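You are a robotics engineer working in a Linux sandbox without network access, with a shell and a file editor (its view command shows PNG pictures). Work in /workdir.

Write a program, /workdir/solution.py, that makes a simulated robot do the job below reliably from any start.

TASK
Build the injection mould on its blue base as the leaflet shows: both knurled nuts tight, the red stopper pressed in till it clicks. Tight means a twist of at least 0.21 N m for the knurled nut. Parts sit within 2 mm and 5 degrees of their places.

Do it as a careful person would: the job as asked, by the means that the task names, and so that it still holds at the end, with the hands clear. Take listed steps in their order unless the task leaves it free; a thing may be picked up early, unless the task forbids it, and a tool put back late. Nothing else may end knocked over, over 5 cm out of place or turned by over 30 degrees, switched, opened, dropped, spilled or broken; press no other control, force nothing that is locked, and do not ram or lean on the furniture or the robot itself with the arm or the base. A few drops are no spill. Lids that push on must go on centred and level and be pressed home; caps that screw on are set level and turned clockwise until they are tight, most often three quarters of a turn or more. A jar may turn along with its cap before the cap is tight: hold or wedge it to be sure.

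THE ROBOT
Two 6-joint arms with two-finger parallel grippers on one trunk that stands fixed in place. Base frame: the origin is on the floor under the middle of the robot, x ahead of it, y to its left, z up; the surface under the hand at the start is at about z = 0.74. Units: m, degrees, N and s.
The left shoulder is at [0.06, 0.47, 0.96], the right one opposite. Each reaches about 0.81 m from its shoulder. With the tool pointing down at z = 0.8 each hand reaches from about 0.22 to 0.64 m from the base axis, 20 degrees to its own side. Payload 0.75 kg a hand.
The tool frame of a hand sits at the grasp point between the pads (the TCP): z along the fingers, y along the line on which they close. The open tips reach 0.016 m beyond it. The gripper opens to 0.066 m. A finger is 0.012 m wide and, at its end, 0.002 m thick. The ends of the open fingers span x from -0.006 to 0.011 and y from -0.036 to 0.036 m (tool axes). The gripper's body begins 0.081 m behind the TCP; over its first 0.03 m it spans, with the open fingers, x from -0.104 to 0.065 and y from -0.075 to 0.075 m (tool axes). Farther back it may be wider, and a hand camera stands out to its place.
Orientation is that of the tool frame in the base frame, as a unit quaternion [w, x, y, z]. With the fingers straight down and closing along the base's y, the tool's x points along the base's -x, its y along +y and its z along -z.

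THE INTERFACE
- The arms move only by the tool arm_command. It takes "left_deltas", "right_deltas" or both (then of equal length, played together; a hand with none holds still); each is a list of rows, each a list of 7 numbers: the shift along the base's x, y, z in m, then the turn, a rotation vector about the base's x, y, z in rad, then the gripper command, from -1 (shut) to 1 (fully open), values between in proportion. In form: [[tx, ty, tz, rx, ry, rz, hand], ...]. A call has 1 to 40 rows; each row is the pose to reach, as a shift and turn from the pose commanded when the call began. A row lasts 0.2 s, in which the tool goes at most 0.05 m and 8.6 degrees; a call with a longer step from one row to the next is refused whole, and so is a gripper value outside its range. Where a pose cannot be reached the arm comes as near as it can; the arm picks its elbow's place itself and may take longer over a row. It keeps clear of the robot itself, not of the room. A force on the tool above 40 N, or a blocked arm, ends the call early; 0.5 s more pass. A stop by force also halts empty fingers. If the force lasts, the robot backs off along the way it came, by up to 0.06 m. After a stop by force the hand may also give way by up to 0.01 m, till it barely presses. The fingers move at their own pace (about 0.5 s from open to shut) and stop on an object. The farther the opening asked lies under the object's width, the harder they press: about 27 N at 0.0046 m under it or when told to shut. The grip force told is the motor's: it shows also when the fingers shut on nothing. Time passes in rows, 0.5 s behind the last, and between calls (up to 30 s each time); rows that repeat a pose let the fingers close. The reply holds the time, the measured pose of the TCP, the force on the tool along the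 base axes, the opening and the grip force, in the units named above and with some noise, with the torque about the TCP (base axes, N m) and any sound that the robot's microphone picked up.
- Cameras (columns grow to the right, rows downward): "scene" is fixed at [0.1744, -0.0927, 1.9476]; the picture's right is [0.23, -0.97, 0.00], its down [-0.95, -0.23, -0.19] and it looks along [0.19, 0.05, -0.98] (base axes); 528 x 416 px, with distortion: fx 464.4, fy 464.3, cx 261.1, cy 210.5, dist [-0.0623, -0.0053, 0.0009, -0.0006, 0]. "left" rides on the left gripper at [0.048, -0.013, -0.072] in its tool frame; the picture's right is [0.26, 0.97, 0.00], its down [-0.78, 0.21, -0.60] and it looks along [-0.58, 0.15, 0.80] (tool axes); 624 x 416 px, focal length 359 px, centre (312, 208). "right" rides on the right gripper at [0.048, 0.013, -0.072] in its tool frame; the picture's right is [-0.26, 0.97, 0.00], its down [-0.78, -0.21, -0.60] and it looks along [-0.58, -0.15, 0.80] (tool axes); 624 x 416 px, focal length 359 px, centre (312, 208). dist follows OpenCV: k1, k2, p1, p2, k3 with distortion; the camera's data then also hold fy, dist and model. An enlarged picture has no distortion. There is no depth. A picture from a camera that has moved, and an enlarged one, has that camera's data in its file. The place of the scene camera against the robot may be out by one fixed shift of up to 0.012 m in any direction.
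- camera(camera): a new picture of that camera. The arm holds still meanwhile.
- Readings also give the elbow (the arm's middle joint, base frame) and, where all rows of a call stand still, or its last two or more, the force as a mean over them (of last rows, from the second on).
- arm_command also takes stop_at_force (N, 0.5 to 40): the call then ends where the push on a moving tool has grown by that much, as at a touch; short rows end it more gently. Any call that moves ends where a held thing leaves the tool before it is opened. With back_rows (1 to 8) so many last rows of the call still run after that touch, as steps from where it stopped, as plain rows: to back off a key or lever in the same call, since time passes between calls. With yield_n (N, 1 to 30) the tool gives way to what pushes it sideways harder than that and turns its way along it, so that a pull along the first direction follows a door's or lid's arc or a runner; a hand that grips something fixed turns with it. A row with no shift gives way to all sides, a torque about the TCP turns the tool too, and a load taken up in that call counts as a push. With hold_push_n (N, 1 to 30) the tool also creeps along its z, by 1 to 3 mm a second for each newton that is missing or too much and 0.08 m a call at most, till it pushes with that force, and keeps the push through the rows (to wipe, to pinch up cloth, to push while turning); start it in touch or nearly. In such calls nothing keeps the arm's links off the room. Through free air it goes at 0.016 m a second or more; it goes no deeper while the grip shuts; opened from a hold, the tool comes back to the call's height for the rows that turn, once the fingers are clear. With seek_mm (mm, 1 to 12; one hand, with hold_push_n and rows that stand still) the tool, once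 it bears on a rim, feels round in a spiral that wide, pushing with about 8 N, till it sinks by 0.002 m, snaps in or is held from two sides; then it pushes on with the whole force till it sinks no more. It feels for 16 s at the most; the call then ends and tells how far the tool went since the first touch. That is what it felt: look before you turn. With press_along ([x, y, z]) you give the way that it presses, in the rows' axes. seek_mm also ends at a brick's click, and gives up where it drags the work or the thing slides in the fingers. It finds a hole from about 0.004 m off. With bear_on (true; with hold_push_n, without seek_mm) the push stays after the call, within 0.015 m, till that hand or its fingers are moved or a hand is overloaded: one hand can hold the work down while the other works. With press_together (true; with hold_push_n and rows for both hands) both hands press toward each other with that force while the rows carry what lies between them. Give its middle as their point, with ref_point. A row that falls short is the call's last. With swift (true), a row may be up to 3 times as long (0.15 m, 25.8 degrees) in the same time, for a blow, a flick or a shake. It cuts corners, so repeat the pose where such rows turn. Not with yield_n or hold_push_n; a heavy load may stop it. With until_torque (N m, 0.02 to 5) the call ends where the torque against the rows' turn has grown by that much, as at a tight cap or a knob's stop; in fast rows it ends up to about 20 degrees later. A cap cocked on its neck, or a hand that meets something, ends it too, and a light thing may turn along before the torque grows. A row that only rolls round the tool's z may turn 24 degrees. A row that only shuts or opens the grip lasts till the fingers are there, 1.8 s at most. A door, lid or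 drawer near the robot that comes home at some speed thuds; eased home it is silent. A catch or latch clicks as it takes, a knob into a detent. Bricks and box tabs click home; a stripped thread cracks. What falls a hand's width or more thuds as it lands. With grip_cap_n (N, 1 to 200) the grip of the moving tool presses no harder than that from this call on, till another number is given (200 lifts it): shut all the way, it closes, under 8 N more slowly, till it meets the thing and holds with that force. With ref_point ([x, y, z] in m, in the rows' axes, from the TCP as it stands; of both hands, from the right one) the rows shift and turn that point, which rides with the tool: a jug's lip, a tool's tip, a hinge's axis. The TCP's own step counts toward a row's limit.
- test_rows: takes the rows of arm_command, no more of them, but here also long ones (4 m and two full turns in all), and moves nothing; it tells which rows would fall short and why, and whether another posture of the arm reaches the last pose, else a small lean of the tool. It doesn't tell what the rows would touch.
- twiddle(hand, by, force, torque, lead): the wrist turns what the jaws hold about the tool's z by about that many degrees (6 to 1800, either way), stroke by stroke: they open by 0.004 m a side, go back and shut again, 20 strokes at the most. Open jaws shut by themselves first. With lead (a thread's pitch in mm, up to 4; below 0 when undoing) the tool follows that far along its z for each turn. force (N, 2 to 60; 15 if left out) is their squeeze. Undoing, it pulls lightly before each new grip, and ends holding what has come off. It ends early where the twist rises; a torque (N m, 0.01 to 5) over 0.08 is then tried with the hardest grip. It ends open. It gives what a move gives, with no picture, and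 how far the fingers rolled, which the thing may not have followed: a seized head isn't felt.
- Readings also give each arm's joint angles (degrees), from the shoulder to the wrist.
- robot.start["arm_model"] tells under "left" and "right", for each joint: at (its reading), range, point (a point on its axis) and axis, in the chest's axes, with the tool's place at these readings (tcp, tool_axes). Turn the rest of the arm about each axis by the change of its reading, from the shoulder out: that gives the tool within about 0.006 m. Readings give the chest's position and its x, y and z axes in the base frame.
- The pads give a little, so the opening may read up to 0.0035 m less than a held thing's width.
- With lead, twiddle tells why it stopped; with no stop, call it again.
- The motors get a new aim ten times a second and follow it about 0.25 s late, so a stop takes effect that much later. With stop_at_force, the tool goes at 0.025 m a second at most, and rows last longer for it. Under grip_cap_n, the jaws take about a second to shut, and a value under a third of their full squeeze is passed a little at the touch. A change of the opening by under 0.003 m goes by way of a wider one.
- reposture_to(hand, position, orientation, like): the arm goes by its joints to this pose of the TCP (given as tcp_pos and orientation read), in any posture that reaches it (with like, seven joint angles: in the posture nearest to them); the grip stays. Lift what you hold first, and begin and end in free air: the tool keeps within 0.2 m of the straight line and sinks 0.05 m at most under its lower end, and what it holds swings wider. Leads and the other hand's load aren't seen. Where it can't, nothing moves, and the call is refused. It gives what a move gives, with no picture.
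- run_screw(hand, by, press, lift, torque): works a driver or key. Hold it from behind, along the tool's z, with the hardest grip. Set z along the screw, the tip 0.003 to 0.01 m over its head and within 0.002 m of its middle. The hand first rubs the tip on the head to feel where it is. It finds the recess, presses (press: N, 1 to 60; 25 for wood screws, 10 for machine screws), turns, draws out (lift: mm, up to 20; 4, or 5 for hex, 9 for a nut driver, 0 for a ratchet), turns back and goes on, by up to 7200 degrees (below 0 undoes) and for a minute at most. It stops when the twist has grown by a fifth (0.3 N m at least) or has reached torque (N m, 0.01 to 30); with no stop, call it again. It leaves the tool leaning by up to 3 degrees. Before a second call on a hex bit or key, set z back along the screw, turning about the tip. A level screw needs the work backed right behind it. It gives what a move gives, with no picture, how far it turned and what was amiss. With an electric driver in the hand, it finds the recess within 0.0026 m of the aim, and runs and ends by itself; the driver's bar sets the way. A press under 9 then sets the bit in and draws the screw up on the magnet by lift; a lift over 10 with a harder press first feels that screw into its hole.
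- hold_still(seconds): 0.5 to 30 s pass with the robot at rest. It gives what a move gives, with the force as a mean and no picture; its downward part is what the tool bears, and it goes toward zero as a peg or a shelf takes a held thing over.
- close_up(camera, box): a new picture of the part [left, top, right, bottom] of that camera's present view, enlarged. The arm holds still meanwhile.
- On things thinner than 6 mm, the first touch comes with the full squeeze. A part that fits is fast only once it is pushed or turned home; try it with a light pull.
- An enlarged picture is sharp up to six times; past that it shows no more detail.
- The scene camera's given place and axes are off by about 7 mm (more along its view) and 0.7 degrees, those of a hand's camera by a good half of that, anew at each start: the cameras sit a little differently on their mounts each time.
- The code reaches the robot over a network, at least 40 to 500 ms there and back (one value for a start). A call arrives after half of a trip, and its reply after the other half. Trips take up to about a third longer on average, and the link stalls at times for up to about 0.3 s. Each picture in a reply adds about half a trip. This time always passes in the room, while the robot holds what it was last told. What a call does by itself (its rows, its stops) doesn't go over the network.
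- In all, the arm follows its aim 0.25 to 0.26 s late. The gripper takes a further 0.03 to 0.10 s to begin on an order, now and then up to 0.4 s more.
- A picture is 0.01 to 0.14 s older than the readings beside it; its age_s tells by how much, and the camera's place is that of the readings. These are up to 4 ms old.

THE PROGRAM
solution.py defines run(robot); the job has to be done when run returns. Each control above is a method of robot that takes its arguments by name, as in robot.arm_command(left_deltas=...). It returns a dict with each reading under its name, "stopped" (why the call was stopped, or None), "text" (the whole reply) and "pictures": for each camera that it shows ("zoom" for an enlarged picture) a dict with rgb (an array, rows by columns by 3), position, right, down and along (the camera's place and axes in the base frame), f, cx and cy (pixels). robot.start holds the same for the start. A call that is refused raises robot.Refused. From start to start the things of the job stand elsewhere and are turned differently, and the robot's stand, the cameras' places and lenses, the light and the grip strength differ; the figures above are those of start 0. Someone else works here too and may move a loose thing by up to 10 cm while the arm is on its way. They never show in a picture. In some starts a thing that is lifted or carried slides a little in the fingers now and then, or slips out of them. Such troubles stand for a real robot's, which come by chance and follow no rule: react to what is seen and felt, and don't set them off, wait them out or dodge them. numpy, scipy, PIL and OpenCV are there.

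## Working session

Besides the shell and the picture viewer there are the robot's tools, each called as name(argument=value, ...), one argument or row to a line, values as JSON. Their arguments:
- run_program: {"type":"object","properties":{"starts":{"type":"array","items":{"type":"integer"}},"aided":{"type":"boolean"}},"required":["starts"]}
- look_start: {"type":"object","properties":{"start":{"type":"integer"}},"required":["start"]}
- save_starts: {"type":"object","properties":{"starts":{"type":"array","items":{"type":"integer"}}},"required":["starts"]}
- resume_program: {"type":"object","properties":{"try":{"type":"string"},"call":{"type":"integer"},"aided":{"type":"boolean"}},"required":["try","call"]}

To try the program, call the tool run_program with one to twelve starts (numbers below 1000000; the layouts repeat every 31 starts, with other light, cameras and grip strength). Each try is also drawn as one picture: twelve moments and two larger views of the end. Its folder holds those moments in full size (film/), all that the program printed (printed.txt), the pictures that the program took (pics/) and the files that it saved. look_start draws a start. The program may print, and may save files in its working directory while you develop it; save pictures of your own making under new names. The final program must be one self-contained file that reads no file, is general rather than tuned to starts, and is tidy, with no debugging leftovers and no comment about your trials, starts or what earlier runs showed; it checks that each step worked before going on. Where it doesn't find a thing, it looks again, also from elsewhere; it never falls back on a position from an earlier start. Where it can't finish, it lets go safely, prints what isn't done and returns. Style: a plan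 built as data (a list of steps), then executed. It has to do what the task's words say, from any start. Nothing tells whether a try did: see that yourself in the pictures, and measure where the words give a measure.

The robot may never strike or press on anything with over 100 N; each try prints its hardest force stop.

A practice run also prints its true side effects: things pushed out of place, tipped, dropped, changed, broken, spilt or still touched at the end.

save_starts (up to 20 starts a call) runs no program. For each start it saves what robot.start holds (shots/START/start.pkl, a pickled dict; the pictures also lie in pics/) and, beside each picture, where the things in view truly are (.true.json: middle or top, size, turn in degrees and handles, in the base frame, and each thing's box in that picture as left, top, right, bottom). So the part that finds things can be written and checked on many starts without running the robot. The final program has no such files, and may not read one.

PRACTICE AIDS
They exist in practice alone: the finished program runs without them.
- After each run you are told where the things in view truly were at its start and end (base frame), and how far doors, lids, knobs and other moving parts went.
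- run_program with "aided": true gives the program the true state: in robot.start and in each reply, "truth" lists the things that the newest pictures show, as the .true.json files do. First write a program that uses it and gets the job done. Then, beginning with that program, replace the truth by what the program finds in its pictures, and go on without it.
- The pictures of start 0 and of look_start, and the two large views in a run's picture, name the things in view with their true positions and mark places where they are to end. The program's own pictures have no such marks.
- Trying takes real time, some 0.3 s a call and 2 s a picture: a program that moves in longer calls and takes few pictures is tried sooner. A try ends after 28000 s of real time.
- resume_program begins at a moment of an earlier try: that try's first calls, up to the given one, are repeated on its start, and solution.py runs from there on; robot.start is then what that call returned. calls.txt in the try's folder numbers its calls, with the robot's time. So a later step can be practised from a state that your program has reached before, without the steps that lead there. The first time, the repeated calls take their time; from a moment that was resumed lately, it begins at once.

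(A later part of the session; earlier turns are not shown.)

```bash
cd /workdir && cat src/a_geom.py src/e_parts.py src/g_find.py
```

```text
"""Builds the injection mould on its blue base with two arms, guided by their cameras."""
import functools
import itertools
from collections import Counter, namedtuple

import cv2
import numpy as np
from scipy.optimize import least_squares
from scipy.spatial import ConvexHull
from scipy.spatial.transform import Rotation

MM = 1e-3
DEG = np.pi / 180
X, Y, Z = np.eye(3)


# ---------------------------------------------------------------- rigid motions

def rot(vector):
    return cv2.Rodrigues(np.array(vector, float))[0]


def rotvec(matrix):
    sine = np.array([matrix[2, 1] - matrix[1, 2], matrix[0, 2] - matrix[2, 0], matrix[1, 0] - matrix[0, 1]]) / 2
    angle = np.arctan2(norm(sine), (matrix[0, 0] + matrix[1, 1] + matrix[2, 2] - 1) / 2)
    return unit(sine) * angle if angle < 3 else Rotation.from_matrix(matrix[:3, :3]).as_rotvec()


def pose(turn=None, place=(0, 0, 0)):
    frame = np.eye(4)
    if turn is not None:
        frame[:3, :3] = turn
    frame[:3, 3] = place
    return frame


def shift(place):
    return pose(None, place)


def inv(frame):
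    return pose(frame[:3, :3].T, -frame[:3, :3].T @ frame[:3, 3])


def carry(frame, points):
    return np.asarray(points, float) @ frame[:3, :3].T + frame[:3, 3]


def nudge(frame, step):
    """The frame shifted by step[:3] and turned about its own origin by step[3:]."""
    return pose(rot(step[3:]) @ frame[:3, :3], frame[:3, 3] + step[:3])


def gap(frame, other):
    """The step that nudges other onto frame."""
    return np.r_[frame[:3, 3] - other[:3, 3], rotvec(frame[:3, :3] @ other[:3, :3].T)]


def about(point, vector):
    turn = rot(vector)
    return pose(turn, point - turn @ point)


def norm(vector):
    return float(np.linalg.norm(vector))


def unit(vector):
    return np.asarray(vector, float) / max(norm(vector), 1e-12)


def skew(v):
    return np.array([[0, -v[2], v[1]], [v[2], 0, -v[0]], [-v[1], v[0], 0]])


def heading(vector):
    return float(np.arctan2(vector[1], vector[0]))


def towards(angle):
    return np.array([np.cos(angle), np.sin(angle), 0])


def level(frame):
    return pose(rot(Z * heading(frame[:3, 0])), frame[:3, 3])


def angle_between(a, b):
    return float(np.arccos(np.clip(unit(a) @ unit(b), -1, 1)))


def swing(a, b):
    """The shortest rotation vector that takes direction a to direction b."""
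    return unit(np.cross(a, b)) * angle_between(a, b)


def stiffness(*spreads, axes=np.eye(3)):
    """The information matrix of a pose known to so many mm along and degrees about the three axes."""
    turn = np.kron(np.eye(2), axes[:3, :3])
    return turn / (np.array(spreads) * np.repeat([MM, DEG], 3)) ** 2 @ turn.T


# ---------------------------------------------------------------- the parts

FLIP = pose(rot(np.pi * X))


class Kind:
    """A kind of part. Its frame lies in its middle, with x along the mould and z up; a fingertip fits into its hooks."""

    def __init__(self, name, paint, shape, reversible=False, hooks=()):
        self.name, self.paint, self.reversible, self.hooks, self.round = name, paint, reversible, hooks, not shape.hulls
        heights = shape.edges[:, 2]
        self.shape = Shape().join(shape, shift(-Z * (heights.min() + heights.max()) / 2))
        self.points = self.shape.skin()
        self.size = np.ptp(self.points, axis=0)
        self.plate, self.mass = self.size[0] > 0.08, 2600 * self.size.prod()
        self.spins = np.array([pose(rot(Z * angle * DEG)) for angle in range(0, 360, 15 if self.round else 180)])
        self.flips = np.array([np.eye(4), FLIP][:1 + reversible])

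    def like(self, frame, other):
        """Of the poses in which the part looks as it does at frame, the one nearest to the other pose."""
        frames = (frame @ self.flips[:, None] @ self.spins).reshape(-1, 4, 4)
        frame = frames[(frames[:, :3, :3] * other[:3, :3]).sum((1, 2)).argmax()]
        return pose(rot(swing(other[:3, 2], frame[:3, 2])) @ other[:3, :3], frame[:3, 3]) if self.round else frame

    def resting(self, turn, place):
        """The pose with that turn in which the part's lowest point is level with the place."""
        return pose(turn, place - Z * (self.points @ turn[2]).min())


def tube(outer, inner, height, chamfer, inner_chamfer):
    return Shape().rod(outer, 0, height, (chamfer, chamfer)).holes(MIDDLE, inner, height, 0, inner_chamfer)


MIDDLE = pair(0)
PILLAR = 12 * MM
BASE = Kind("mould base", "blue", Shape().block(178.6, 99.3, 15.8, (0, 0, 1.8)).rod(12, 18, 105, (None, None), pair(58))
            .rod(7.95, 109, 126, (None, 1.1), pair(58)).rod(6, 18, 60, (None, 1), pair(34))
            .rod(6, 18, 27, (None, 1), pair(58, 19)).hull([(x, y, z) for x, y in pair(87, 47) for z in (0, 2)]))
SPACER = Kind("spacer block", "black", Shape().block(26, 55.9, 42.8).holes(MIDDLE, 13.4, 42.8, 0).holes(pair(0, 19), 7.3, 42.8, 0), True)
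EJECTOR = Kind("ejector plate", "red", Shape().block(86, 49.9, 10).holes(pair(34), 7.3, 10, 0).holes(pair(17), 13.4, 10))
PIN = Kind("ejector pin", "steel", Shape().rod(11.8, 0, 4, (0.6, 0)).rod(6, 4, 63, (None, 1)))
PIN_LIE = 92.8 * DEG  # how far a pin is tipped when it lies on its head and its point
PIN_HEAD = Shape().rod(11.8, -31.5, -27.5)
RETAINER = Kind("retainer plate", "yellow", Shape().block(86, 50, 9).holes(pair(34) + pair(17), 6.9, 9, 0), True)
SPRING = Kind("return spring", "green", Shape().rod(13.55, 0.8, 22.2).holes(MIDDLE, 8.5, 22.2, 0.8), True)
CORE = Kind("core plate", "steel", Shape().block(142, 56, 16).holes(pair(58), 12.6, 16, 0).holes(pair(17), 22.6, 16)
            .holes(pair(17), 7, None, 0), hooks=(-17, 17))
INSERT = Kind("core insert", "orange", tube(22.05, 7.1, 18, 1.2, 1), True)
CAVITY = Kind("cavity plate", "steel", Shape().block(142, 56, 20).holes(pair(58), 18.6, 20, 0).holes(MIDDLE, 10.7, 20)
              .holes(pair(17), 23, None, 0), hooks=(-58, 58))
BUSH = Kind("guide bush", "yellow", tube(17.55, 13.3, 31, 0.9, 0), True)
TOP = Kind("top plate", "blue", Shape().block(142, 56, 12).holes(pair(58), 19, 12, 0).holes(MIDDLE, 11, 12, 0), True, (-58, 58))
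NUT = Kind("knurled nut", "steel", tube(27.8, 8.6, 14, 1, 0.6), True)
SPRUE = Kind("sprue bush", "steel", Shape().rod(9.6, 0, 18.5, (1, None)).rod(24, 18.5, 32, (0, 1)).holes(MIDDLE, 5.4, 32, None, 1))
RING = Kind("locating ring", "black", tube(44, 24.8, 10, 1, 1), True)
STOPPER = Kind("dust stopper", "red", Shape().rod(5, 0, 7.2, (0.8, None)).rod(15.6, 7.2, 20, (0.9, 0.9)))
KINDS = (BASE, CORE, CAVITY, TOP, EJECTOR, RETAINER, SPACER, RING, INSERT, BUSH, STOPPER, SPRING, NUT, SPRUE, PIN)
TWINS = (SPACER, INSERT, BUSH, SPRING, NUT, PIN)
HOLLOWS = {EJECTOR: (13.4, True), CORE: (22.6, True), CAVITY: (23, False)}  # how wide a plate's two are (mm), and whether they belong on top


# ---------------------------------------------------------------- finding parts

# Log ratios of red to green and of green to blue, against the table's.
HUES = {"blue": (-0.3, -0.47), "red": (0.81, 0.08), "orange": (0.47, 0.34), "yellow": (0.17, 0.58), "green": (-0.57, 0.39)}


class Relief:
    """The height of the highest thing over each square of a grid on the table."""

    STEP, CORNER, CELLS = 1.5 * MM, np.array([0.0, -0.8]), (700, 1100)

    def __init__(self, things):
        self.heights = np.full(self.CELLS, TABLE, np.float32)
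        solids = [carry(frame, corners) for shape, frame in things for corners in shape.solids()]
        for corners in sorted(solids, key=lambda c: c[:, 2].max()):
            fill(self.heights, ((corners[:, :2] - self.CORNER) / self.STEP)[:, ::-1], float(corners[:, 2].max()))
        self.grown = {0: self.heights}

    def under(self, points, margin=0):
        """The greatest height within margin (mm) of each point."""
        if margin not in self.grown:
            self.grown[margin] = cv2.dilate(self.heights, disc(2 * round(margin * MM / self.STEP) + 1))
        cells = np.clip(((points[..., :2] - self.CORNER) / self.STEP + 0.5).astype(int), 0, np.subtract(self.CELLS, 1))
        return self.grown[margin][cells[..., 0], cells[..., 1]]

    def clearance(self, frames, points, margin):
        """How far the points, carried by each of the frames, could sink before they touch."""
        points = points @ np.swapaxes(frames[..., :3, :3], -1, -2) + frames[..., None, :3, 3]
        return (points[..., 2] - self.under(points, margin)).min(-1)


def disc(across):
    return cv2.getStructuringElement(cv2.MORPH_ELLIPSE, (int(across) // 2 * 2 + 1,) * 2)


def painted(view, kind):
    """Which pixels have the paint of that kind of part, in patches that are not too thin for it."""
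    paint, thinnest = key = kind.paint, 3.2 if kind is PIN else 6 if kind.paint == "steel" else 2
    if key not in view.masks:
        table, trays = view.backdrop
        red, green, blue = cv2.split(np.log((cv2.blur(view.tone, (3, 3)) - 15) / (table - 15)).astype(np.float32))
        a, b, light = red - green, green - blue, (red + green + blue) / 3
        scale = view.focal * MM / (view.eye[2] - TABLE + 0.03)
        if paint in HUES:
            x, y = np.divide(HUES[paint], norm(HUES[paint]) ** 2)
            mask = (a * x + b * y > 0.45) & (np.abs(b * x - a * y) < 0.3 * (a * x + b * y)) & ((paint != "green") | (b > 0.235))
        elif paint == "black":
            mask = (light < -0.45) & (np.abs(b) < 0.14) & (a < 0.12) & (a > np.where(light < -1.1, -0.36, -0.12))
        else:
            sharp = (cv2.morphologyEx(light, cv2.MORPH_GRADIENT, disc(3)) > 0.07).astype(np.uint8)
            apart, on_trays = cv2.morphologyEx(sharp, cv2.MORPH_CLOSE, disc(9 * scale)), view.silhouette(trays, np.eye(4)) > 0
            mask = (np.abs(a + 0.02) < 0.13) & (np.abs(b + 0.03) < 0.1) & (light > -1.0) & ((apart > 0) | on_trays | (cv2.blur(b, (5, 5)) < -0.028))
            if kind is PIN:  # on a coloured part it mirrors the colour, and only its gleam tells
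                mask |= ~on_trays & (cv2.morphologyEx(np.minimum(np.minimum(red, green), blue), cv2.MORPH_TOPHAT, disc(10 * scale)) > 0.2)
        view.masks[key] = cv2.morphologyEx(mask.astype(np.uint8), cv2.MORPH_OPEN, disc(max(3, thinnest * scale)))
    return view.masks[key]


def blobs(share, across):
    """How well a patch of that width stands out at each place of a 2 mm grid."""
    return cv2.GaussianBlur(share, (0, 0), 175 * across) - 0.7 * cv2.GaussianBlur(share, (0, 0), 525 * across)


def streaks(share):
    """How well a lying pin, in any direction, stands out at each place of a 2 mm grid."""
    grid, merits = np.stack(np.mgrid[-50:51:2, -50:51:2, 0:1], -1)[:, :, 0], []
    for way in spokes(36)[:18]:
        along, across = np.abs(grid @ way), grid @ np.cross(Z, way)
        kernels = [(along >= start) * (along < end) * np.exp(-((across - aside) / 2.5) ** 2)
                   for start, end, aside in ((0, 30, 0), (0, 30, -9), (0, 30, 9), (36, 50, 0))]
        middle, left, right, ends = (cv2.filter2D(share, -1, kernel / kernel.sum()) for kernel in kernels)
        merits.append(middle - np.maximum(left, right) - 0.9 * ends)
    return np.max(merits, 0)


class Search:
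    """Looks through some views for parts, other than the things that are known already."""

    def __init__(self, views, bench, floors, known, decoys=()):
        self.views, self.bench, self.screens, self.decoys = views, bench, [], decoys
        self.open = [view.free.copy() for view in views]
        local = np.stack(np.mgrid[-0.23:0.34:0.002, -0.52:0.68:0.002, 0:1], -1)[:, :, 0]
        self.allowed = inland(local) > -0.003
        self.floor = carry(bench, local)
        self.floor[..., 2] = Relief(floors).under(self.floor)
        self.floors = floors
        for shape, frame in known:
            self.explain(shape, frame)

    def explain(self, shape, frame):
        self.screens.append((shape, frame))
        for view, mask in zip(self.views, self.open):
            mask[cv2.dilate(view.silhouette(shape, frame), np.ones((5, 5), np.uint8)) > 0] = 0

    def share(self, kind, height, lowest=TABLE):
        """For each place on the floor, the share of the views that show the part's paint at that height over it."""
        points = np.maximum(self.floor, (-9, -9, lowest)) + Z * height
        votes, seen = np.zeros((2, *points.shape[:2]), np.float32)
        for view, mask in zip(self.views, self.open):
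            pixels = view.pixels(points)
            valid = view.holds(pixels) * view.sample(mask, pixels)
            votes += valid * view.sample(painted(view, kind), pixels)
            seen += valid
        return votes / (seen + 0.5)

    def peaks(self, merit, radius, count, weights=None):
        """The places of most merit, each moved to the middle of the weights within the radius."""
        merit = merit * self.allowed
        for _ in range(count):
            best = np.unravel_index(merit.argmax(), merit.shape)
            if merit[best] < 0.06:
                return
            place = self.floor[best]
            for _ in range(3):
                near = np.linalg.norm((self.floor - place)[..., :2], axis=2) < radius
                place = place if weights is None else np.average(self.floor[near], 0, weights[near] + 1e-6)
                merit[near] = 0
            yield place

    def candidates(self, kind, count):
        """The places where the views agree most on a patch of the part's paint."""
        if kind is PIN:
            low, high = self.share(kind, 0.0045), self.share(kind, kind.size[2])
            lying = np.maximum(streaks(low), streaks(self.share(kind, 0.0045, TABLE + TRAY[2] * MM)))
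            return interleaved([self.peaks(lying, 0.02, count + 2), self.peaks(np.minimum(blobs(low, 0.012), 2 * blobs(high, 0.006)), 0.02, count - 2)])
        heights = (0.014, 0.03) if kind in (NUT, SPRUE) else (min(0.7 * kind.size[2], 0.018),)
        shares = [self.allowed * self.share(kind, height) for height in heights]
        return interleaved([self.peaks(blobs(share, kind.size[:2].min()), 0.6 * kind.size.max(), count, share ** 2) for share in shares])

    def best_at(self, kind, place):
        """The merit and pose of the likeliest way in which the part lies about that place."""
        views = clearest(self.views, self.open, place + 0.01 * Z, kind.size.max() / 2)
        screens = nearby(self.screens, place, kind.size.max() / 2 + 0.07)
        if not views:
            return 0.0, None
        merit, frame = likeliest_pose(kind, place, views, Relief(self.floors + screens), screens + nearby(self.floors[1:], place, 0.1))
        doubts = sum(norm(frame[:3, 3] - decoy) < 0.015 for decoy in self.decoys) + int(inland(carry(inv(self.bench), frame[:3, 3])) < 0.002)
        return merit * 0.6 ** doubts, frame

    def find(self, kinds, least):
        """A pose for as many of the kinds as can be made out with at least that merit, with the kind and the merit of each."""
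        found, wanted = [], sorted(kinds, key=KINDS.index)
        while wanted:
            rivals = [kind for kind in wanted if kind.paint == wanted[0].paint and kind.size.max() > 0.8 * wanted[0].size.max()]
            wanted = [kind for kind in wanted if kind not in rivals]
            options = []
            for place in self.candidates(rivals[0], len(rivals) + 4):
                options += [(*self.best_at(kind, place), kind) for kind in dict.fromkeys(rivals)]
                if len(distinct(options, rivals, SURE)) == len(rivals):
                    break
            for merit, frame, kind in distinct(options, rivals, least):
                found.append((kind, frame, merit))
                self.explain(kind.shape, frame)
        return found


SURE, LIKELY, FAINT = 0.55, 0.32, 0.17


def nearby(things, place, radius):
    return [(shape, frame) for shape, frame in things
            if ((carry(frame, np.vstack(shape.solids())) - place) @ spokes(16).T).min(0).max() < radius]


def interleaved(sources):
    """The places from each source in turn, leaving out those that came up before."""
    given = []
    for place in itertools.chain(*itertools.zip_longest(*sources)):
        if place is not None and all(norm(place - other) > 0.005 for other in given):
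            given.append(place)
            yield place


def distinct(options, kinds, least):
    """The best options, one for each of the kinds and no two at one place."""
    chosen, kinds = [], list(kinds)
    for merit, frame, kind in sorted(options, key=lambda option: -option[0]):
        if merit > least and kind in kinds and all(norm(frame[:3, 3] - other[:3, 3]) > 0.9 * kind.size[:2].min() for _, other, _ in chosen):
            chosen.append((merit, frame, kind))
            kinds.remove(kind)
    return chosen


def clearest(views, masks, place, radius, count=4):
    """The views that show most of what lies around a place, and show it largest."""
    def worth(k):
        pixels = views[k].pixels(place + radius * np.vstack([spokes(8), 0.4 * spokes(8)]))[None]
        shown = np.mean(views[k].holds(pixels) * views[k].sample(masks[k], pixels))
        return (shown - 0.3) * (views[k].focal / norm(views[k].eye - place)) ** 0.5
    return [views[k] for k in sorted(range(len(views)), key=worth, reverse=True)[:count] if worth(k) > 0]


def overlap(kind, frame, views):
    """How well the part's silhouettes and the patches of its paint cover each other."""
    both = either = 0
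    for view in views:
        inside = view.silhouette(kind.shape, frame)
        rim = 2 * int(0.005 * view.focal / norm(view.eye - frame[:3, 3])) + 1
        paint = painted(view, kind) & cv2.dilate(inside, np.ones((rim, rim), np.uint8))
        both += cv2.countNonZero(inside & paint & view.free)
        either += cv2.countNonZero((inside | paint) & view.free)
    return both / max(either, 1)


def spot(kind, guess, view, prior, spread, screens, count=2):
    """The best fit of a part within about spread of the guess. A spring's coils all look alike, so its paint tells where it ends."""
    found = locate(kind.shape, guess, view, prior, spread, screens, count)
    if kind is not SPRING:
        return found
    covered, along = max((overlap(kind, found.frame @ shift(along * MM * Z), [view]) - 0.02 * abs(along), along) for along in range(-7, 8))
    return found._replace(frame=found.frame @ shift(along * MM * Z), score=found.score * covered / 0.72)


def poised(kind, frame, relief):
    """Whether a part at that pose rests on what lies under it, without sinking into it."""
    points = carry(frame, kind.points)
    inner = carry(frame, kind.points * (1 - 0.005 / kind.size))
    touching = points[points[:, 2] < relief.under(points, 2) + 0.0025] - frame[:3, 3]
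    sunk = np.mean(inner[:, 2] < relief.under(inner) - 0.001)
    return len(touching) > 0 and sunk < 0.02 and (touching @ spokes(12).T).max(0).min() > -0.002


def merit_of(kind, found, views, relief):
    covered = min(1, overlap(kind, found.frame, views) / (0.8 if kind.paint in HUES else 0.5))
    return found.score * (0.3 + 0.7 * covered) * (1 if poised(kind, found.frame, relief) else 0.82)


def lies(kind, step=30):
    """The turns in which a part may rest on a level face, in groups, upright first."""
    yaws = [rot(Z * angle * DEG) for angle in range(0, 180, 20 if kind.plate else step)]
    upright, side = [np.eye(3)] if kind.round else yaws, PIN_LIE if kind is PIN else 90 * DEG
    yield upright
    if kind is not BASE:
        axes = [Y] + ([] if kind.reversible else [-Y]) + ([] if kind.round else [X])
        yield [yaw @ rot(axis * side) for axis in axes for yaw in yaws]
        if not kind.reversible and kind is not PIN:
            yield [turn @ rot(np.pi * X) for turn in upright]


def overturned(kind, frame, view, screens):
    """Whether a plate turns its other face to the camera than it would at that pose."""
    (width, on_top), half, facing = HOLLOWS[kind], kind.size[2] / 2 / MM, unit(carry(inv(frame), view.eye))[2]
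    rims = Shape().holes(pair(17), width, half, -half)
    if abs(facing) < 0.35 or Trace(view, rims, frame, screens).weight.sum() < 15:
        return False
    return (fit(rims, frame, [view], stiffness(0.2, 0.2, 0.2, 0.1, 0.1, 0.1), None, screens, (4,)).score > 0.35) != ((facing > 0) == on_top)


def head_first(frame, views, screens):
    """How well the head of a lying pin shows, and the pin's pose with the head at the end where it shows better."""
    options = []
    for end in (frame, frame @ FLIP):
        if abs(end[2, 2]) < 0.14:
            end = pose(rot(Z * heading(end[:3, 2])) @ rot(Y * PIN_LIE), end[:3, 3])
        prior = stiffness(1.5, 1.5, 5, 0.1, 0.1, 0.1, axes=end)
        options.append((np.mean([max(fit(PIN_HEAD, end @ shift(along * MM * Z), [view], prior, end, screens, (6, 4, 3)).score
                                     for along in (-4, -2, 0, 2, 4)) for view in views]), end))
    return max(options, key=lambda option: option[0])


def likeliest_pose(kind, place, views, relief, screens):
    scale = np.mean([view.focal / norm(view.eye - place) for view in views])
    wide = int(np.clip(0.2 * kind.size.max() * scale, 8, 30))

    def settled(guesses, prior):
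        rough = sorted((fit(kind.shape, guess, views[:3], prior, None, screens, (wide, wide * 2 // 3)) for guess in guesses), key=lambda f: -f.score)
        fine = [fit(kind.shape, f.frame, views, prior, None, screens, (wide * 2 // 3, 5, 3)) for f in rough[:2 + len(rough) // 6]]
        return max(((merit_of(kind, f, views, relief), f.frame) for f in fine), key=lambda option: option[0])

    levels = np.unique(relief.under(place + np.vstack([0 * X, spokes(12)]) * (kind.size.max() / 2 + 0.004)))
    options = []
    for rank, turns in enumerate(lies(kind, 15 if kind is PIN else 30)):
        if all(merit < (0.4 if kind.plate else 0.7) for merit, _ in options):
            merit, frame = settled([kind.resting(turn, np.r_[place[:2], level]) for turn in turns
                                    for level in ([relief.under(place)] if kind.plate else levels)], stiffness(30, 30, 0.7, 1, 1, 40))
            options.append((merit - 0.03 * rank, frame))
    if max(merit for merit, _ in options) > 0.15 and (len(levels) > 1 or all(merit < 0.6 for merit, _ in options)):
        guesses = [frame for _, frame in options[:1 if kind.plate else 2]]
        if not kind.plate:
            guesses += [kind.resting(rot(way * (35 if kind.round else 25) * DEG) @ frame[:3, :3], np.r_[place[:2], levels[0]])
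                        for frame in guesses[:1 if kind.round else 2] for way in spokes(8)]
        merit, frame = settled(guesses, stiffness(30, 30, 5, 25, 25, 40))
        options.append((merit - 0.03, frame))
    merit, frame = max(options, key=lambda option: option[0])
    if kind is PIN and frame[2, 2] < 0.9:
        head, frame = head_first(frame, views, screens)
        merit *= min(1, 0.6 + 2 * head)
    return merit, frame
```

```bash
cd /workdir && cat src/h_arm.py src/i_plan.py
```

```text
# ---------------------------------------------------------------- moving an arm

OPEN = 66 * MM
ROW = (47 * MM, 8.2 * DEG)  # how far the tool may shift and turn in one row


class Trouble(Exception):
    """A step did not go as planned."""


def hitch(reply):
    """Why a move did not get to its end, or None."""
    return reply["stopped"] or ("a pose was out of reach" if "out of reach" in reply.get("text", "") else None)


class Arm:
    """Moves an arm along paths of joint readings, leading its soft joints by their droop and friction."""

    SPRINGS = np.array([43, 265, 227, 78, 37, 10.4])                 # N m for each radian that a joint lies off its aim
    FRICTION = np.array([0.32, 0.13, 0.44, 0.11, 0.08, 0.31]) * DEG  # how far a joint trails its aim
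    BINDING = np.array([0, 0.108, 0, 0, 0, 0]) * DEG                 # and how much farther for each N m on it
    BORNE = np.array([0, 0.21, 0.41, 0, 0.7, 0])                     # the share of the links' weight that causes no droop

    def __init__(self, robot, hand):
        self.robot, self.hand, self.sight = robot, hand, Sight(robot.start, hand)
        self.linkage = self.sight.linkage
        self.rest = pose(hand_turn(0), self.linkage.shoulder + [0.2, 0, 0.07])
        self.partner, self.opening, self.heard = None, OPEN, ""
        self.held, self.grip, self.girth = None, None, None  # the kind of part in the hand, its pose in the tool's frame, its width
        self.read(robot.start)
        self.origin = self.tool[:3, 3]  # where the last move began
        self.spurned = []               # poses of the tool that did not work

    @property
    def load(self):
        return self.held.mass if self.held else 0.0

    @property
    def tool(self):
        return self.sight.tool(self.q)

    @property
    def carried(self):
        return self.tool @ self.grip

    @property
    def cargo(self):
        """Points on the held part, in the tool's frame."""
        return carry(self.grip, self.held.points[::2]) if self.held else np.zeros((0, 3))

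    def angles(self, tool):
        return self.sight.readings_for(tool)

    def read(self, reply, aim=None):
        """Takes in the reply to a move. One that was stopped leaves both arms adrift: their aims are only roughly known."""
        self.reply, self.q, self.width = reply, self.linkage.read(reply, self.hand), reply[self.hand + "_grip_width"]
        self.aim, self.adrift = (self.q, True) if aim is None or hitch(reply) else (aim, self.adrift)
        if aim is not None and hitch(reply):
            self.partner.read(reply)
        self.heard += "".join(line for line in reply.get("text", "").splitlines() if line.startswith("heard"))

    def balk(self, words):
        """The trouble to raise where the tool's present pose did not work; other poses are preferred from now on."""
        self.spurned.append(self.tool)
        return Trouble(words)

    def reposture(self, q):
        """Goes there by the joints, after which the commanded pose is known."""
        tool, side = self.linkage.tool(q), self.linkage.side
        self.read(self.robot.reposture_to(
            hand=self.hand, position=tool[:3, 3].tolist(), orientation=np.roll(Rotation.from_matrix(tool[:3, :3]).as_quat(), 1).tolist(),
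            like=np.insert(q * [side, 1, 1, side, 1, side] / DEG, 2, 0).tolist()))
        self.aim, self.adrift = q, False

    def lead(self, path):
        """The aims that make the joints pass through the readings of the path, and a last one to settle on."""
        aims = []
        for step, q in zip(np.diff([self.q, *path], axis=0).round(6), path):
            torques = self.linkage.torques(q, self.load) - self.BORNE * self.linkage.torques(q)
            aims.append(q + (self.FRICTION + self.BINDING * np.abs(torques)) * np.sign(step) - torques / self.SPRINGS)
        return aims + aims[-1:]

    def follow(self, path):
        self.origin = self.tool[:3, 3]
        drive({self: self.lead(path)})
        note("    follow", self.hand, len(path), "miss", (gap(self.linkage.tool(self.q), self.linkage.tool(path[-1]))[:3] / MM).round(1), (self.q - path[-1]) / DEG, "F", self.reply[self.hand + "_ft_force"], "w %.1f" % (self.width / MM), self.reply.get("heard", ""))
        if self.has_lost():
            raise Trouble(f"the {self.held.name} slipped out of the fingers")

    def has_lost(self):
        return self.held is not None and self.width < max(0.5 * self.girth, self.girth - 6 * MM)

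    def line(self, start, end):
        """The readings along the straight way between two poses."""
        return np.array([self.angles(nudge(start, share * gap(end, start))) for share in np.linspace(0, 1, 9)])

    def glide(self, goal, speed=0.5):
        """Goes straight to a pose. Sticky joints that need hardly move are left at rest, and the wrist makes up for them."""
        path = self.line(self.tool, goal)
        idle = np.abs(path - self.q).max(0) < np.array([0.13, 0.1, 0.4, 0, 0, 0.25]) * DEG
        weighted = np.sqrt(stiffness(0.1, 0.1, 0.3, 1, 1, 1)) @ self.linkage.jacobian(path[-1])
        path[:, ~idle] += (path - self.q)[:, idle] @ (np.linalg.pinv(weighted[:, ~idle]) @ weighted[:, idle]).T
        path[:, idle] = self.q[idle]
        self.follow(self.timed(path, speed))

    def bring(self, frame, speed=0.5):
        """Takes the held part straight to a pose."""
        self.glide(frame @ inv(self.grip), speed)

    def settle(self, goal, tolerance, reach=0.0):
        """Aims at a pose again and again until the tool, and what is within reach of it, lies over its place."""
        for slack in np.linspace(1, 1.6, 14):
            self.glide(goal, 0.3)
            miss = gap(self.tool, goal)
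            if norm(miss[:2]) + 0.7 * reach * abs(miss[5]) < slack * tolerance:
                break
        note("   settled", slack, miss / np.repeat([MM, DEG], 3))

    def rise(self, height):
        self.glide(shift(height * Z) @ self.tool)
        self.moor()

    def moor(self):
        if self.adrift:
            self.reposture(self.lead([self.q])[0])

    def timed(self, path, speed=1.0):
        """Spreads rows along a path so that the tool starts and stops gently."""
        tools = [self.linkage.tool(q) for q in path]
        steps = np.array([gap(a, b) for a, b in zip(tools[1:], tools)])
        efforts = np.max([np.linalg.norm(steps[:, :3], axis=1) / ((0.03 if self.held else 0.036) * speed),
                          np.linalg.norm(steps[:, 3:], axis=1) / (7 * DEG * speed), np.abs(np.diff(path, axis=0))[:, :3].max(1) / (7 * DEG)], 0)
        passed = np.r_[0, np.cumsum(efforts + 1e-6)]
        for count in itertools.count(1):
            rows = np.arange(count)
            paces = np.minimum(np.minimum(0.3 * (rows + 1), 0.06 * (count - rows) ** 2), 1)
            if paces.sum() >= passed[-1]:
                return list(np.transpose([np.interp(np.cumsum(paces) / paces.sum(), passed / passed[-1], joint) for joint in np.transpose(path)]))

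    def bear_down(self, force):
        """Presses straight down with about that force (N) on what the tool rests on."""
        give = self.linkage.jacobian(self.q).T @ [0, 0, -force, 0, 0, 0] / self.SPRINGS
        self.follow([self.q + share * give for share in np.linspace(0, 1, 3 + int(force / 2))[1:]])

    def roll(self, angle, **limit):
        """Turns the last joint alone to that reading; tells whether it was stopped on the way."""
        axis, way = self.linkage.tool(self.aim)[:3, 2], angle - self.aim[5]
        rows = [self.row(np.r_[0, 0, 0, turn * axis]) for turn in np.linspace(0, way, int(abs(way) / (23 * DEG)) + 2)[1:]]
        self.read(self.robot.arm_command(**{self.hand + "_deltas": rows}, **limit), np.r_[self.aim[:5], angle])
        note("    roll %d" % (angle / DEG), "at %.1f" % (self.q[5] / DEG), self.reply[self.hand + "_moment"], self.reply[self.hand + "_ft_force"], "w %.1f" % (self.width / MM), self.tool[:3, 3] / MM, self.reply["stopped"], self.heard)
        return bool(self.reply["stopped"])

    def tighten(self, enough):
        """Turns what the fingers hold clockwise by small steps until it bears enough torque or the stroke ends; gives the torque borne."""
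        torques, borne = [0], 0
        while borne <= enough and len(torques) < 18:
            self.roll(self.aim[5] + (3 if borne > enough / 2 else 6) * DEG)
            torques.append(self.reply[self.hand + "_moment"][2])
            borne = max(borne, np.mean(torques[-2:]))
        self.roll(self.q[5])
        return borne

    def row(self, way):
        return [*way.round(7).tolist(), float(2 * self.opening / OPEN - 1)]

    def set_jaws(self, opening):
        if self.opening != min(opening, OPEN):
            self.opening = min(opening, OPEN)
            drive({self: [self.aim]})

    def shoot(self, box=None):
        if box is None:
            return Shot(self.robot.camera(camera=self.hand)["pictures"][self.hand], self.q, self.width)
        return Shot(self.robot.close_up(camera=self.hand, box=[int(edge) for edge in box])["pictures"]["zoom"], self.q, self.width)

    def look(self, box=None):
        return self.sight.view(self.shoot(box))


def both_arms(robot):
    left, right = Arm(robot, "left"), Arm(robot, "right")
    left.partner, right.partner = right, left
    return [left, right]


def drive(aims):
    """Plays equally many aims of one arm or both, in as many calls as it takes."""
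    arms, moments = list(aims), []
    for before, after in itertools.pairwise(np.array([[arm.aim for arm in arms], *zip(*aims.values())])):
        steps = np.array([gap(arm.linkage.tool(b), arm.linkage.tool(a)) for arm, a, b in zip(arms, before, after)])
        rows = int((np.linalg.norm(steps.reshape(-1, 2, 3), axis=2) / ROW).max()) + 1
        moments += list(np.linspace(before, after, rows + 1)[1:])
    while moments:
        ways = np.array([[gap(arm.linkage.tool(aim), arm.linkage.tool(arm.aim)) for arm, aim in zip(arms, moment)] for moment in moments[:40]])
        count = np.argmax(np.r_[np.linalg.norm(ways[..., 3:], axis=2).max(1) > 150 * DEG, True])
        reply = arms[0].robot.arm_command(**{arm.hand + "_deltas": [arm.row(way) for way in ways[:count, k]] for k, arm in enumerate(arms)})
        for arm, aim in zip(arms, moments[count - 1]):
            arm.read(reply, aim)
        if hitch(reply):
            raise arms[0].balk("the arm was stopped: " + hitch(reply))
        moments = moments[count:]


# ---------------------------------------------------------------- planning grasps and ways

PLAY = 10 * MM     # how much wider than a part the fingers open for it
REGRASP = 2.5      # the cost of putting a part down and taking it up again
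NEVER = 1e3        # the cost of what cannot be done

Grasps = namedtuple("Grasps", "poses girths costs")
Station = namedtuple("Station", "frames rise cost lean", defaults=[62 * DEG])  # equal poses of a part, how far it must rise from there
Move = namedtuple("Move", "arm girth pick target frame")  # the tool's pose at the pick; the next station, and the part's pose there


def box_skin(ranges, step):
    grid = np.stack(np.meshgrid(*[np.linspace(a, b, int((b - a) / step) + 2) for a, b in ranges]), -1).reshape(-1, len(ranges))
    return grid[np.isclose(grid[:, :, None], ranges).any((1, 2))]


@functools.lru_cache(None)
def body_points(side):
    """Points on the gripper behind its fingers: rail, camera and its stalk, motor, bracket and wrist."""
    camera = side * 14.5 + np.array([-13, 13])
    boxes = (((-24, 18), (-77, 77), (-100, -72)), ((40, 66), camera, (-93, -67)), ((18, 40), camera / 2, (-95, -76)),
             ((-42, 15), (-25, 25), (-140, -87)), ((-125, -60), (-35, 35), (-150, -97)), ((-60, 35), (-40, 40), (-230, -140)))
    return np.vstack([box_skin(box, 10 if box[2][1] > -90 else 14) for box in boxes]) * MM


@functools.lru_cache(None)
def finger_points(girth):
    """Points on the space that the fingers sweep as they close on a part."""
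    sections, points = np.vstack([FINGER, (-75, -22, 18, 8, 30)])[::-1], []
    for z in (*range(16, -10, -3), *range(-12, -75, -7)):
        back, front, inner, outer = (np.interp(z, sections[:, 0], column) for column in sections.T[1:])
        ring = box_skin(((back, front), (girth / 2 / MM + inner + 1, (girth + PLAY) / 2 / MM + outer)), 6)
        points += [np.c_[ring * [1, side], np.full(len(ring), z)] for side in (-1, 1)]
    return np.vstack(points) * MM


def grasp(point, lean, behind=4 * MM, pad=TIP[0]):
    """The tool's pose with the point between its pads, that far behind their tips."""
    return pose(hand_turn(0, lean), point) @ shift((-pad, 0, behind - TIP[2]))


@functools.lru_cache(None)
def grasps_of(kind):
    """The ways to hold a part across its y axis; also a spacer block across x, a short round part by its ends, a plate from any side."""
    bottom, top = kind.shape.rods[-1][3:] if kind.round else np.array([-0.5, 0.5]) * kind.size[2]
    sides = [(0, 2 * kind.shape.rods[-1][2] if kind.round else kind.size[1])] + [(90, kind.size[0])] * (kind is SPACER)
    leans = np.arange(-45, 46, 5) if kind.plate else np.arange(-180, 180, 5)
    depths = [(depth, behind) for depth, behind in ((3, 2), (3.5, 3.5), (5.5, 4), (8, 2), (8, 6), (10, 4), (11, 6.5), (20, 4))
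              if depth * MM < (0.4 if kind is STOPPER else 0.56) * (top - bottom)]
    depths += list(itertools.product((12, 22, 32), (-1, 0.2, 1.5))) * (kind is PIN)
    enough = 3.5 if kind.round and kind is not PIN else 2  # how far the tips should pass the point that they hold
    asides = (0, -8, 8, -16, 16, -22, 22) if kind.plate else (0,)
    found = []
    for (turn, girth), lean, (depth, behind), aside in itertools.product(sides, leans, depths, asides):
        point = (aside * MM, 0, top - depth * MM if abs(lean) <= 90 else bottom + depth * MM)
        loose = 8 / (depth + behind) + 0.4 * max(0, enough - behind) + abs(aside) * (0.01 + 0.15 * kind.mass)
        head_hidden = kind is PIN and lean < -15
        found.append((pose(rot(Z * turn * DEG)) @ grasp(point, lean * DEG, behind * MM, 0 if kind is NUT else TIP[0]), round(girth, 4),
                      loose + 0.3 * (girth > 0.03) + 1.5 * head_hidden))
    if kind.round and 0.015 < kind.size[2] < 0.04:
        found.append((pose(rot(X * 90 * DEG)) @ grasp(0 * X, 0, 3 * MM), round(kind.size[2], 4), 1.5))
    for roll, lean in itertools.product((90, 180, 270) * int(kind.plate), range(-60, 61, 5)):
        found.append((pose(rot(X * roll * DEG)) @ grasp(2 * MM * Z, lean * DEG, 2.5 * MM), round(kind.size[1 if roll == 180 else 2], 4), 3))
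    return Grasps(*map(np.array, zip(*found)))


def tool_costs(arm, tools, girths, rise, relief=None, most=62 * DEG):
    """How awkward each of these poses of the tool is for the arm, and, given the relief, how tight."""
    linkage = arm.linkage
    q = linkage.angles(tools) - linkage.errors[:6]
    slack = np.minimum(linkage.slack(tools), linkage.slack(shift(Z * rise) @ tools))
    lean, skewed = np.arccos(np.clip(-tools[..., 2, 2], -1, 1)), np.abs(tools[..., 2, 1])
    spare = np.minimum(q - linkage.limits[:, 0], linkage.limits[:, 1] - q)
    possible = (spare > np.array([8, 1, 8, 70, 8, 10]) * DEG).all(-1) & (q[..., 4] > 14 * DEG)
    possible &= (slack > 0.006) & (lean < most) & (skewed < 0.5)
    cramped = 0.012 / np.maximum(linkage.slack(tools), 0.006) + 4 * np.maximum(30 * DEG - q[..., 4], 0) + 15 * np.maximum(4 * DEG - spare[..., 1], 0)
    spurned = sum(np.exp(10 * ((tools * other)[..., :3, :3].sum((-1, -2)) - 3))
                  * (np.linalg.norm((tools - other)[..., :3, 3] * [1, 1, 0.3], axis=-1) < 0.03) for other in arm.spurned)
    costs = np.where(possible, 0.6 * lean + 3 * skewed + cramped + spurned + 0.12 * np.abs(q[..., 5]), NEVER)
    for girth in np.unique(girths) if relief else ():
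        chosen = possible & (girths == girth)
        for points, margin, least, cost in ((finger_points(girth), 1.5, 0.7 * MM, NEVER), (body_points(linkage.side), 4, 3 * MM, NEVER),
                                            (finger_points(girth), 6, 0, 0.6), (body_points(linkage.side), 12, 8 * MM, 0.5)):
            costs[chosen] += cost * (relief.clearance(tools[chosen], points, margin) < least)
            chosen &= costs < NEVER
    return costs


def route(arms, kind, stations, goals, relief):
    """The first move on the cheapest way of a part from the first station to one of the goals, or None."""
    grasps = grasps_of(kind)

    def rate(station, relief=None):
        tools = (station.frames[:, None] @ kind.spins).reshape(-1, 1, 4, 4) @ grasps.poses
        return tools, np.array([tool_costs(arm, tools, grasps.girths, station.rise, relief, station.lean) for arm in arms]) + (grasps.costs + station.cost) / 2

    checked = {0: rate(stations[0], relief)}
    costs = np.array([(checked.get(k) or rate(station))[1].min(1).ravel() for k, station in enumerate(stations)])
    while True:
        totals, ways, options = np.r_[0, np.full(len(stations) - 1, NEVER)], [[0]] * len(stations), []
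        for _ in range(4):
            taken = totals[:, None] + costs
            brought = taken.min(0) + costs + REGRASP
            totals, ways = brought.min(1), [ways[before] + [k] for k, before in enumerate(taken.argmin(0)[brought.argmin(1)])]
            options += [(totals[goal], ways[goal]) for goal in goals]
        total, way = min(options, default=(NEVER, []))
        if total >= NEVER:
            return None
        if all(k in checked for k in way):
            arm, index = divmod((costs[0] + costs[way[1]]).argmin(), len(grasps.costs))
            pick, place = (tools[own[arm, :, index].argmin(), index] for tools, own in (checked[0], checked[way[1]]))
            note("  route", kind.name, way, total, arms[arm].hand, "lean %d %d" % tuple(angle_between(t[:3, 2], -Z) / DEG for t in (pick, place)), "slack %d %d" % tuple(arms[arm].linkage.slack(t) / MM for t in (pick, place)), "roll %d %d" % tuple(arms[arm].angles(t)[5] / DEG for t in (pick, place)), "tip", carry(grasps.poses[index], [0.0025, 0, 0.016]) / MM, "checked", len(checked), len(stations))
            return Move(arms[arm], grasps.girths[index], pick, way[1], place @ inv(pick) @ stations[0].frames[0])
        for k in set(way) - set(checked):
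            checked[k] = rate(stations[k], relief)
            costs[k] = checked[k][1].min(1).ravel()


def cheapest_pose(arm, stations, relief):
    """The best pose at one of the stations for the part as the arm holds it now, or None."""
    options = [(NEVER, None)]
    for station in stations:
        frames = (station.frames[:, None, None] @ arm.held.flips[:, None] @ arm.held.spins).reshape(-1, 4, 4)
        costs = tool_costs(arm, shift(3 * MM * Z) @ frames @ inv(arm.grip), arm.girth, station.rise, relief, station.lean + 3 * DEG)
        options.append((costs.min() + station.cost, frames[costs.argmin()]))
    return min(options, key=lambda option: option[0])[1]


def dragged(frame, point, step, count):
    """The poses of a plate as a point of it is drawn on by so many equal steps."""
    frames = [frame]
    for _ in range(count):
        lever = frames[-1][:3, :3] @ point * [1, 1, 0]
        frames.append(shift(step) @ about(carry(frames[-1], point), np.cross(lever, step) / (0.039 ** 2 + lever @ lever)) @ frames[-1])
    return np.array(frames)


def drag_for(arms, kind, frame, bench, relief):
    """How shut fingers in a hole can draw a plate to where it can be grasped: the arm, its two poses, and the plate's new pose."""
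    grasps = grasps_of(kind)
    handy = grasps.poses[grasps.costs < grasps.costs.min() + 0.4]

    def ease(frame, relief=None):
        tools = (frame @ kind.spins[:, None] @ handy).reshape(-1, 4, 4)
        return min(tool_costs(arm, tools, grasps.girths[0], 0.03, relief, 22 * DEG).min() for arm in arms)

    options, floor = [], TABLE + (10 if frame[2, 3] - kind.size[2] / 2 > TABLE + 2 * MM else 2) * MM
    for x, way in itertools.product(kind.hooks, spokes(24)):
        hole = np.array([x * MM, 0, np.sign(frame[2, 2]) * (kind.size[2] / 2 - 6 * MM)])
        frames = dragged(frame, hole, 0.01 * way, 12)
        fouled = [np.sum(relief.under(carry(end, kind.points), 5) > floor) for end in frames]
        for count, end in enumerate(frames[1:], 1):
            if fouled[count] > 0.9 * fouled[count - 1] or inland(carry(inv(bench), end[:3, 3])) < 0.022:
                break
            uneven = np.ptp(relief.under(end[:3, 3] + 0.015 * spokes(8))) > MM or relief.under(end[:3, 3]) != relief.under(frame[:3, 3])
            flat = kind.resting(level(end)[:3, :3], np.r_[end[:2, 3], relief.under(end[:3, 3])])
            options.append((ease(flat) + 0.03 * count + uneven + 0.01 * fouled[count], flat, carry(frame, hole), carry(end, hole) + 0.006 * way))
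    turns = np.array([pose(hand_turn(yaw * DEG, lean * DEG)) @ shift(-TIP - lean / 8 * MM * X)  # leaning fingers dip their lower corner
                      for yaw in range(0, 360, 15) for lean in range(0, 41, 5)])
    drags = [(NEVER, None)]
    for cost, end, *places in sorted(options, key=lambda option: option[0])[:40]:
        cost += ease(end, relief) - ease(end)
        for arm in arms:
            costs = sum(tool_costs(arm, shift(place) @ turns, 0.0, 0.02, relief) for place in places) / 2
            drags.append((cost + costs.min(), (arm, *(shift(place) @ turns[costs.argmin()] for place in places), end)))
    note("  drag", len(options), min(drag[0] for drag in drags))
    return min(drags, key=lambda drag: drag[0])[1]


def pillar_hold(arm, base, site, relief):
    """The tool's pose against the base for drawing it by the pillar on the arm's own side, or None."""
    outward = np.sign(-arm.linkage.side * base[1, 0])
    holds = np.array([pose(rot(Z * (heading(-outward * X) + yaw * DEG)), 0.058 * outward * X) @ grasp(z * Z, lean * DEG, 8 * MM)
                      for yaw in range(-70, 71, 10) for lean in range(25, 61, 5) for z in (-0.01, 0.005, 0.02, 0.035)])
    costs = tool_costs(arm, base @ holds, PILLAR + 6 * MM, 0.03, relief) + tool_costs(arm, site @ holds, PILLAR, 0.03) + 20 * holds[:, 2, 3]
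    note("  hold", costs.min(), holds[costs.argmin()][:3, 2:].T.ravel())
    return holds[costs.argmin()] if costs.min() < NEVER / 2 else None


def free_stations(kind, frame, bench, relief):
    """Places where a part could rest on the table or a tray, near either arm and between them. A plate that is upright stays so."""
    groups = list(lies(kind))[:1 if kind.plate and kind.like(frame, np.eye(4))[2, 2] > 0.7 else None]
    places = np.stack(np.mgrid[0.24:0.66:0.015, -0.56:0.62:0.015, 0:1], -1).reshape(-1, 3)
    places[:, 2] = relief.under(places)
    places = places[(relief.under(places, 12) < TABLE + 0.01) & (inland(carry(inv(bench), places)) > 0.02 + kind.size.max() / 2)]
    crowded = sum(relief.under(places[:, None] + radius * spokes(16), 12).max(1) > TABLE + 0.06 for radius in (0.03, 0.05, 0.07))
    risks, stations = 0.2 * crowded + 20 * np.maximum(0.09 - inland(carry(inv(bench), places)), 0), []
    for turn in itertools.chain(*groups):
        footprint = places[:, None] + box_skin([(-size / 2 - 0.004, size / 2 + 0.004) for size in kind.size], 0.012) @ turn.T
        lowest = relief.under(footprint).min(1) + MM
        costs = NEVER * (relief.under(footprint, 8).max(1) > lowest) + 0.7 * (relief.under(footprint, 24).max(1) > TABLE + 0.01) + risks
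        unsteady = kind in (SPRUE, STOPPER) and turn[2, 2] > 0.5
        for anchor in [(x, side * y) for x, y in ((0.42, 0.27), (0.36, 0.1), (0.46, 0.11), (0.42, 0.04)) for side in (-1, 1)]:
            best = (costs + 8 * np.linalg.norm((places[:, :2] - anchor) * [0.6, 1], axis=1)).argmin()
            if costs[best] < NEVER:
                stations.append(Station(kind.resting(turn, places[best])[None], 0.03, costs[best] + 1.5 * unsteady))
                costs[best] = NEVER
    return stations


def way_to(arm, goal, bench, relief):
    """The rows that take the tool up, across just clear of all that is in the way, and down to the goal. A load stays over the table."""
    points = np.vstack([body_points(arm.linkage.side), finger_points(round(arm.width, 3)), finger_points(round(arm.opening, 3)), arm.cargo])
    shares = np.linspace(0, 1, 41)
    direct = np.array([arm.sight.tool(q) for q in arm.q + shares[:, None] * (arm.angles(goal) - arm.q)])
    inward = (arm.linkage.shoulder - direct[:, :3, 3]) * [1, 1, 0] * np.minimum(4 * np.minimum(shares, 1 - shares), 1)[:, None]
    options = []
    for detour in (0, 0.08, 0.16, 0.28, -0.08, -0.16):
        tools = direct.copy()
        tools[:, :3, 3] += detour * inward
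        need = np.maximum(0.018 - relief.clearance(tools, points, 18), 0)
        lift = np.minimum(np.maximum.accumulate(need), np.maximum.accumulate(need[::-1])[::-1])
        passed = np.r_[0, np.cumsum([norm(gap(a, b) * [1, 1, 0, 0.3, 0.3, 0.3]) for a, b in zip(tools[1:], tools)])]
        lift = (lift - 0.6 * np.maximum(np.abs(passed - passed[:, None]) - 0.02, 0)).max(1)
        tools[:, 2, 3] += lift
        brink = min(inland(carry(inv(bench), (tools @ arm.grip)[:, :3, 3])).min(), 0.07) if arm.held else 0
        options.append((lift.max() + 0.25 * abs(detour) - 2 * brink - 10 * min(arm.linkage.slack(tools).min(), 0.006), tools))
    tools = min(options, key=lambda option: option[0])[1]
    legs = [(arm.line(arm.tool, tools[0]), 0.7), ([arm.angles(tool) for tool in tools], 1.0), (arm.line(tools[-1], goal), 0.6)]
    return [q for leg, speed in legs if np.ptp(leg, axis=0).max() > 0.2 * DEG for q in arm.timed(leg, speed)] or [arm.angles(goal)]
```

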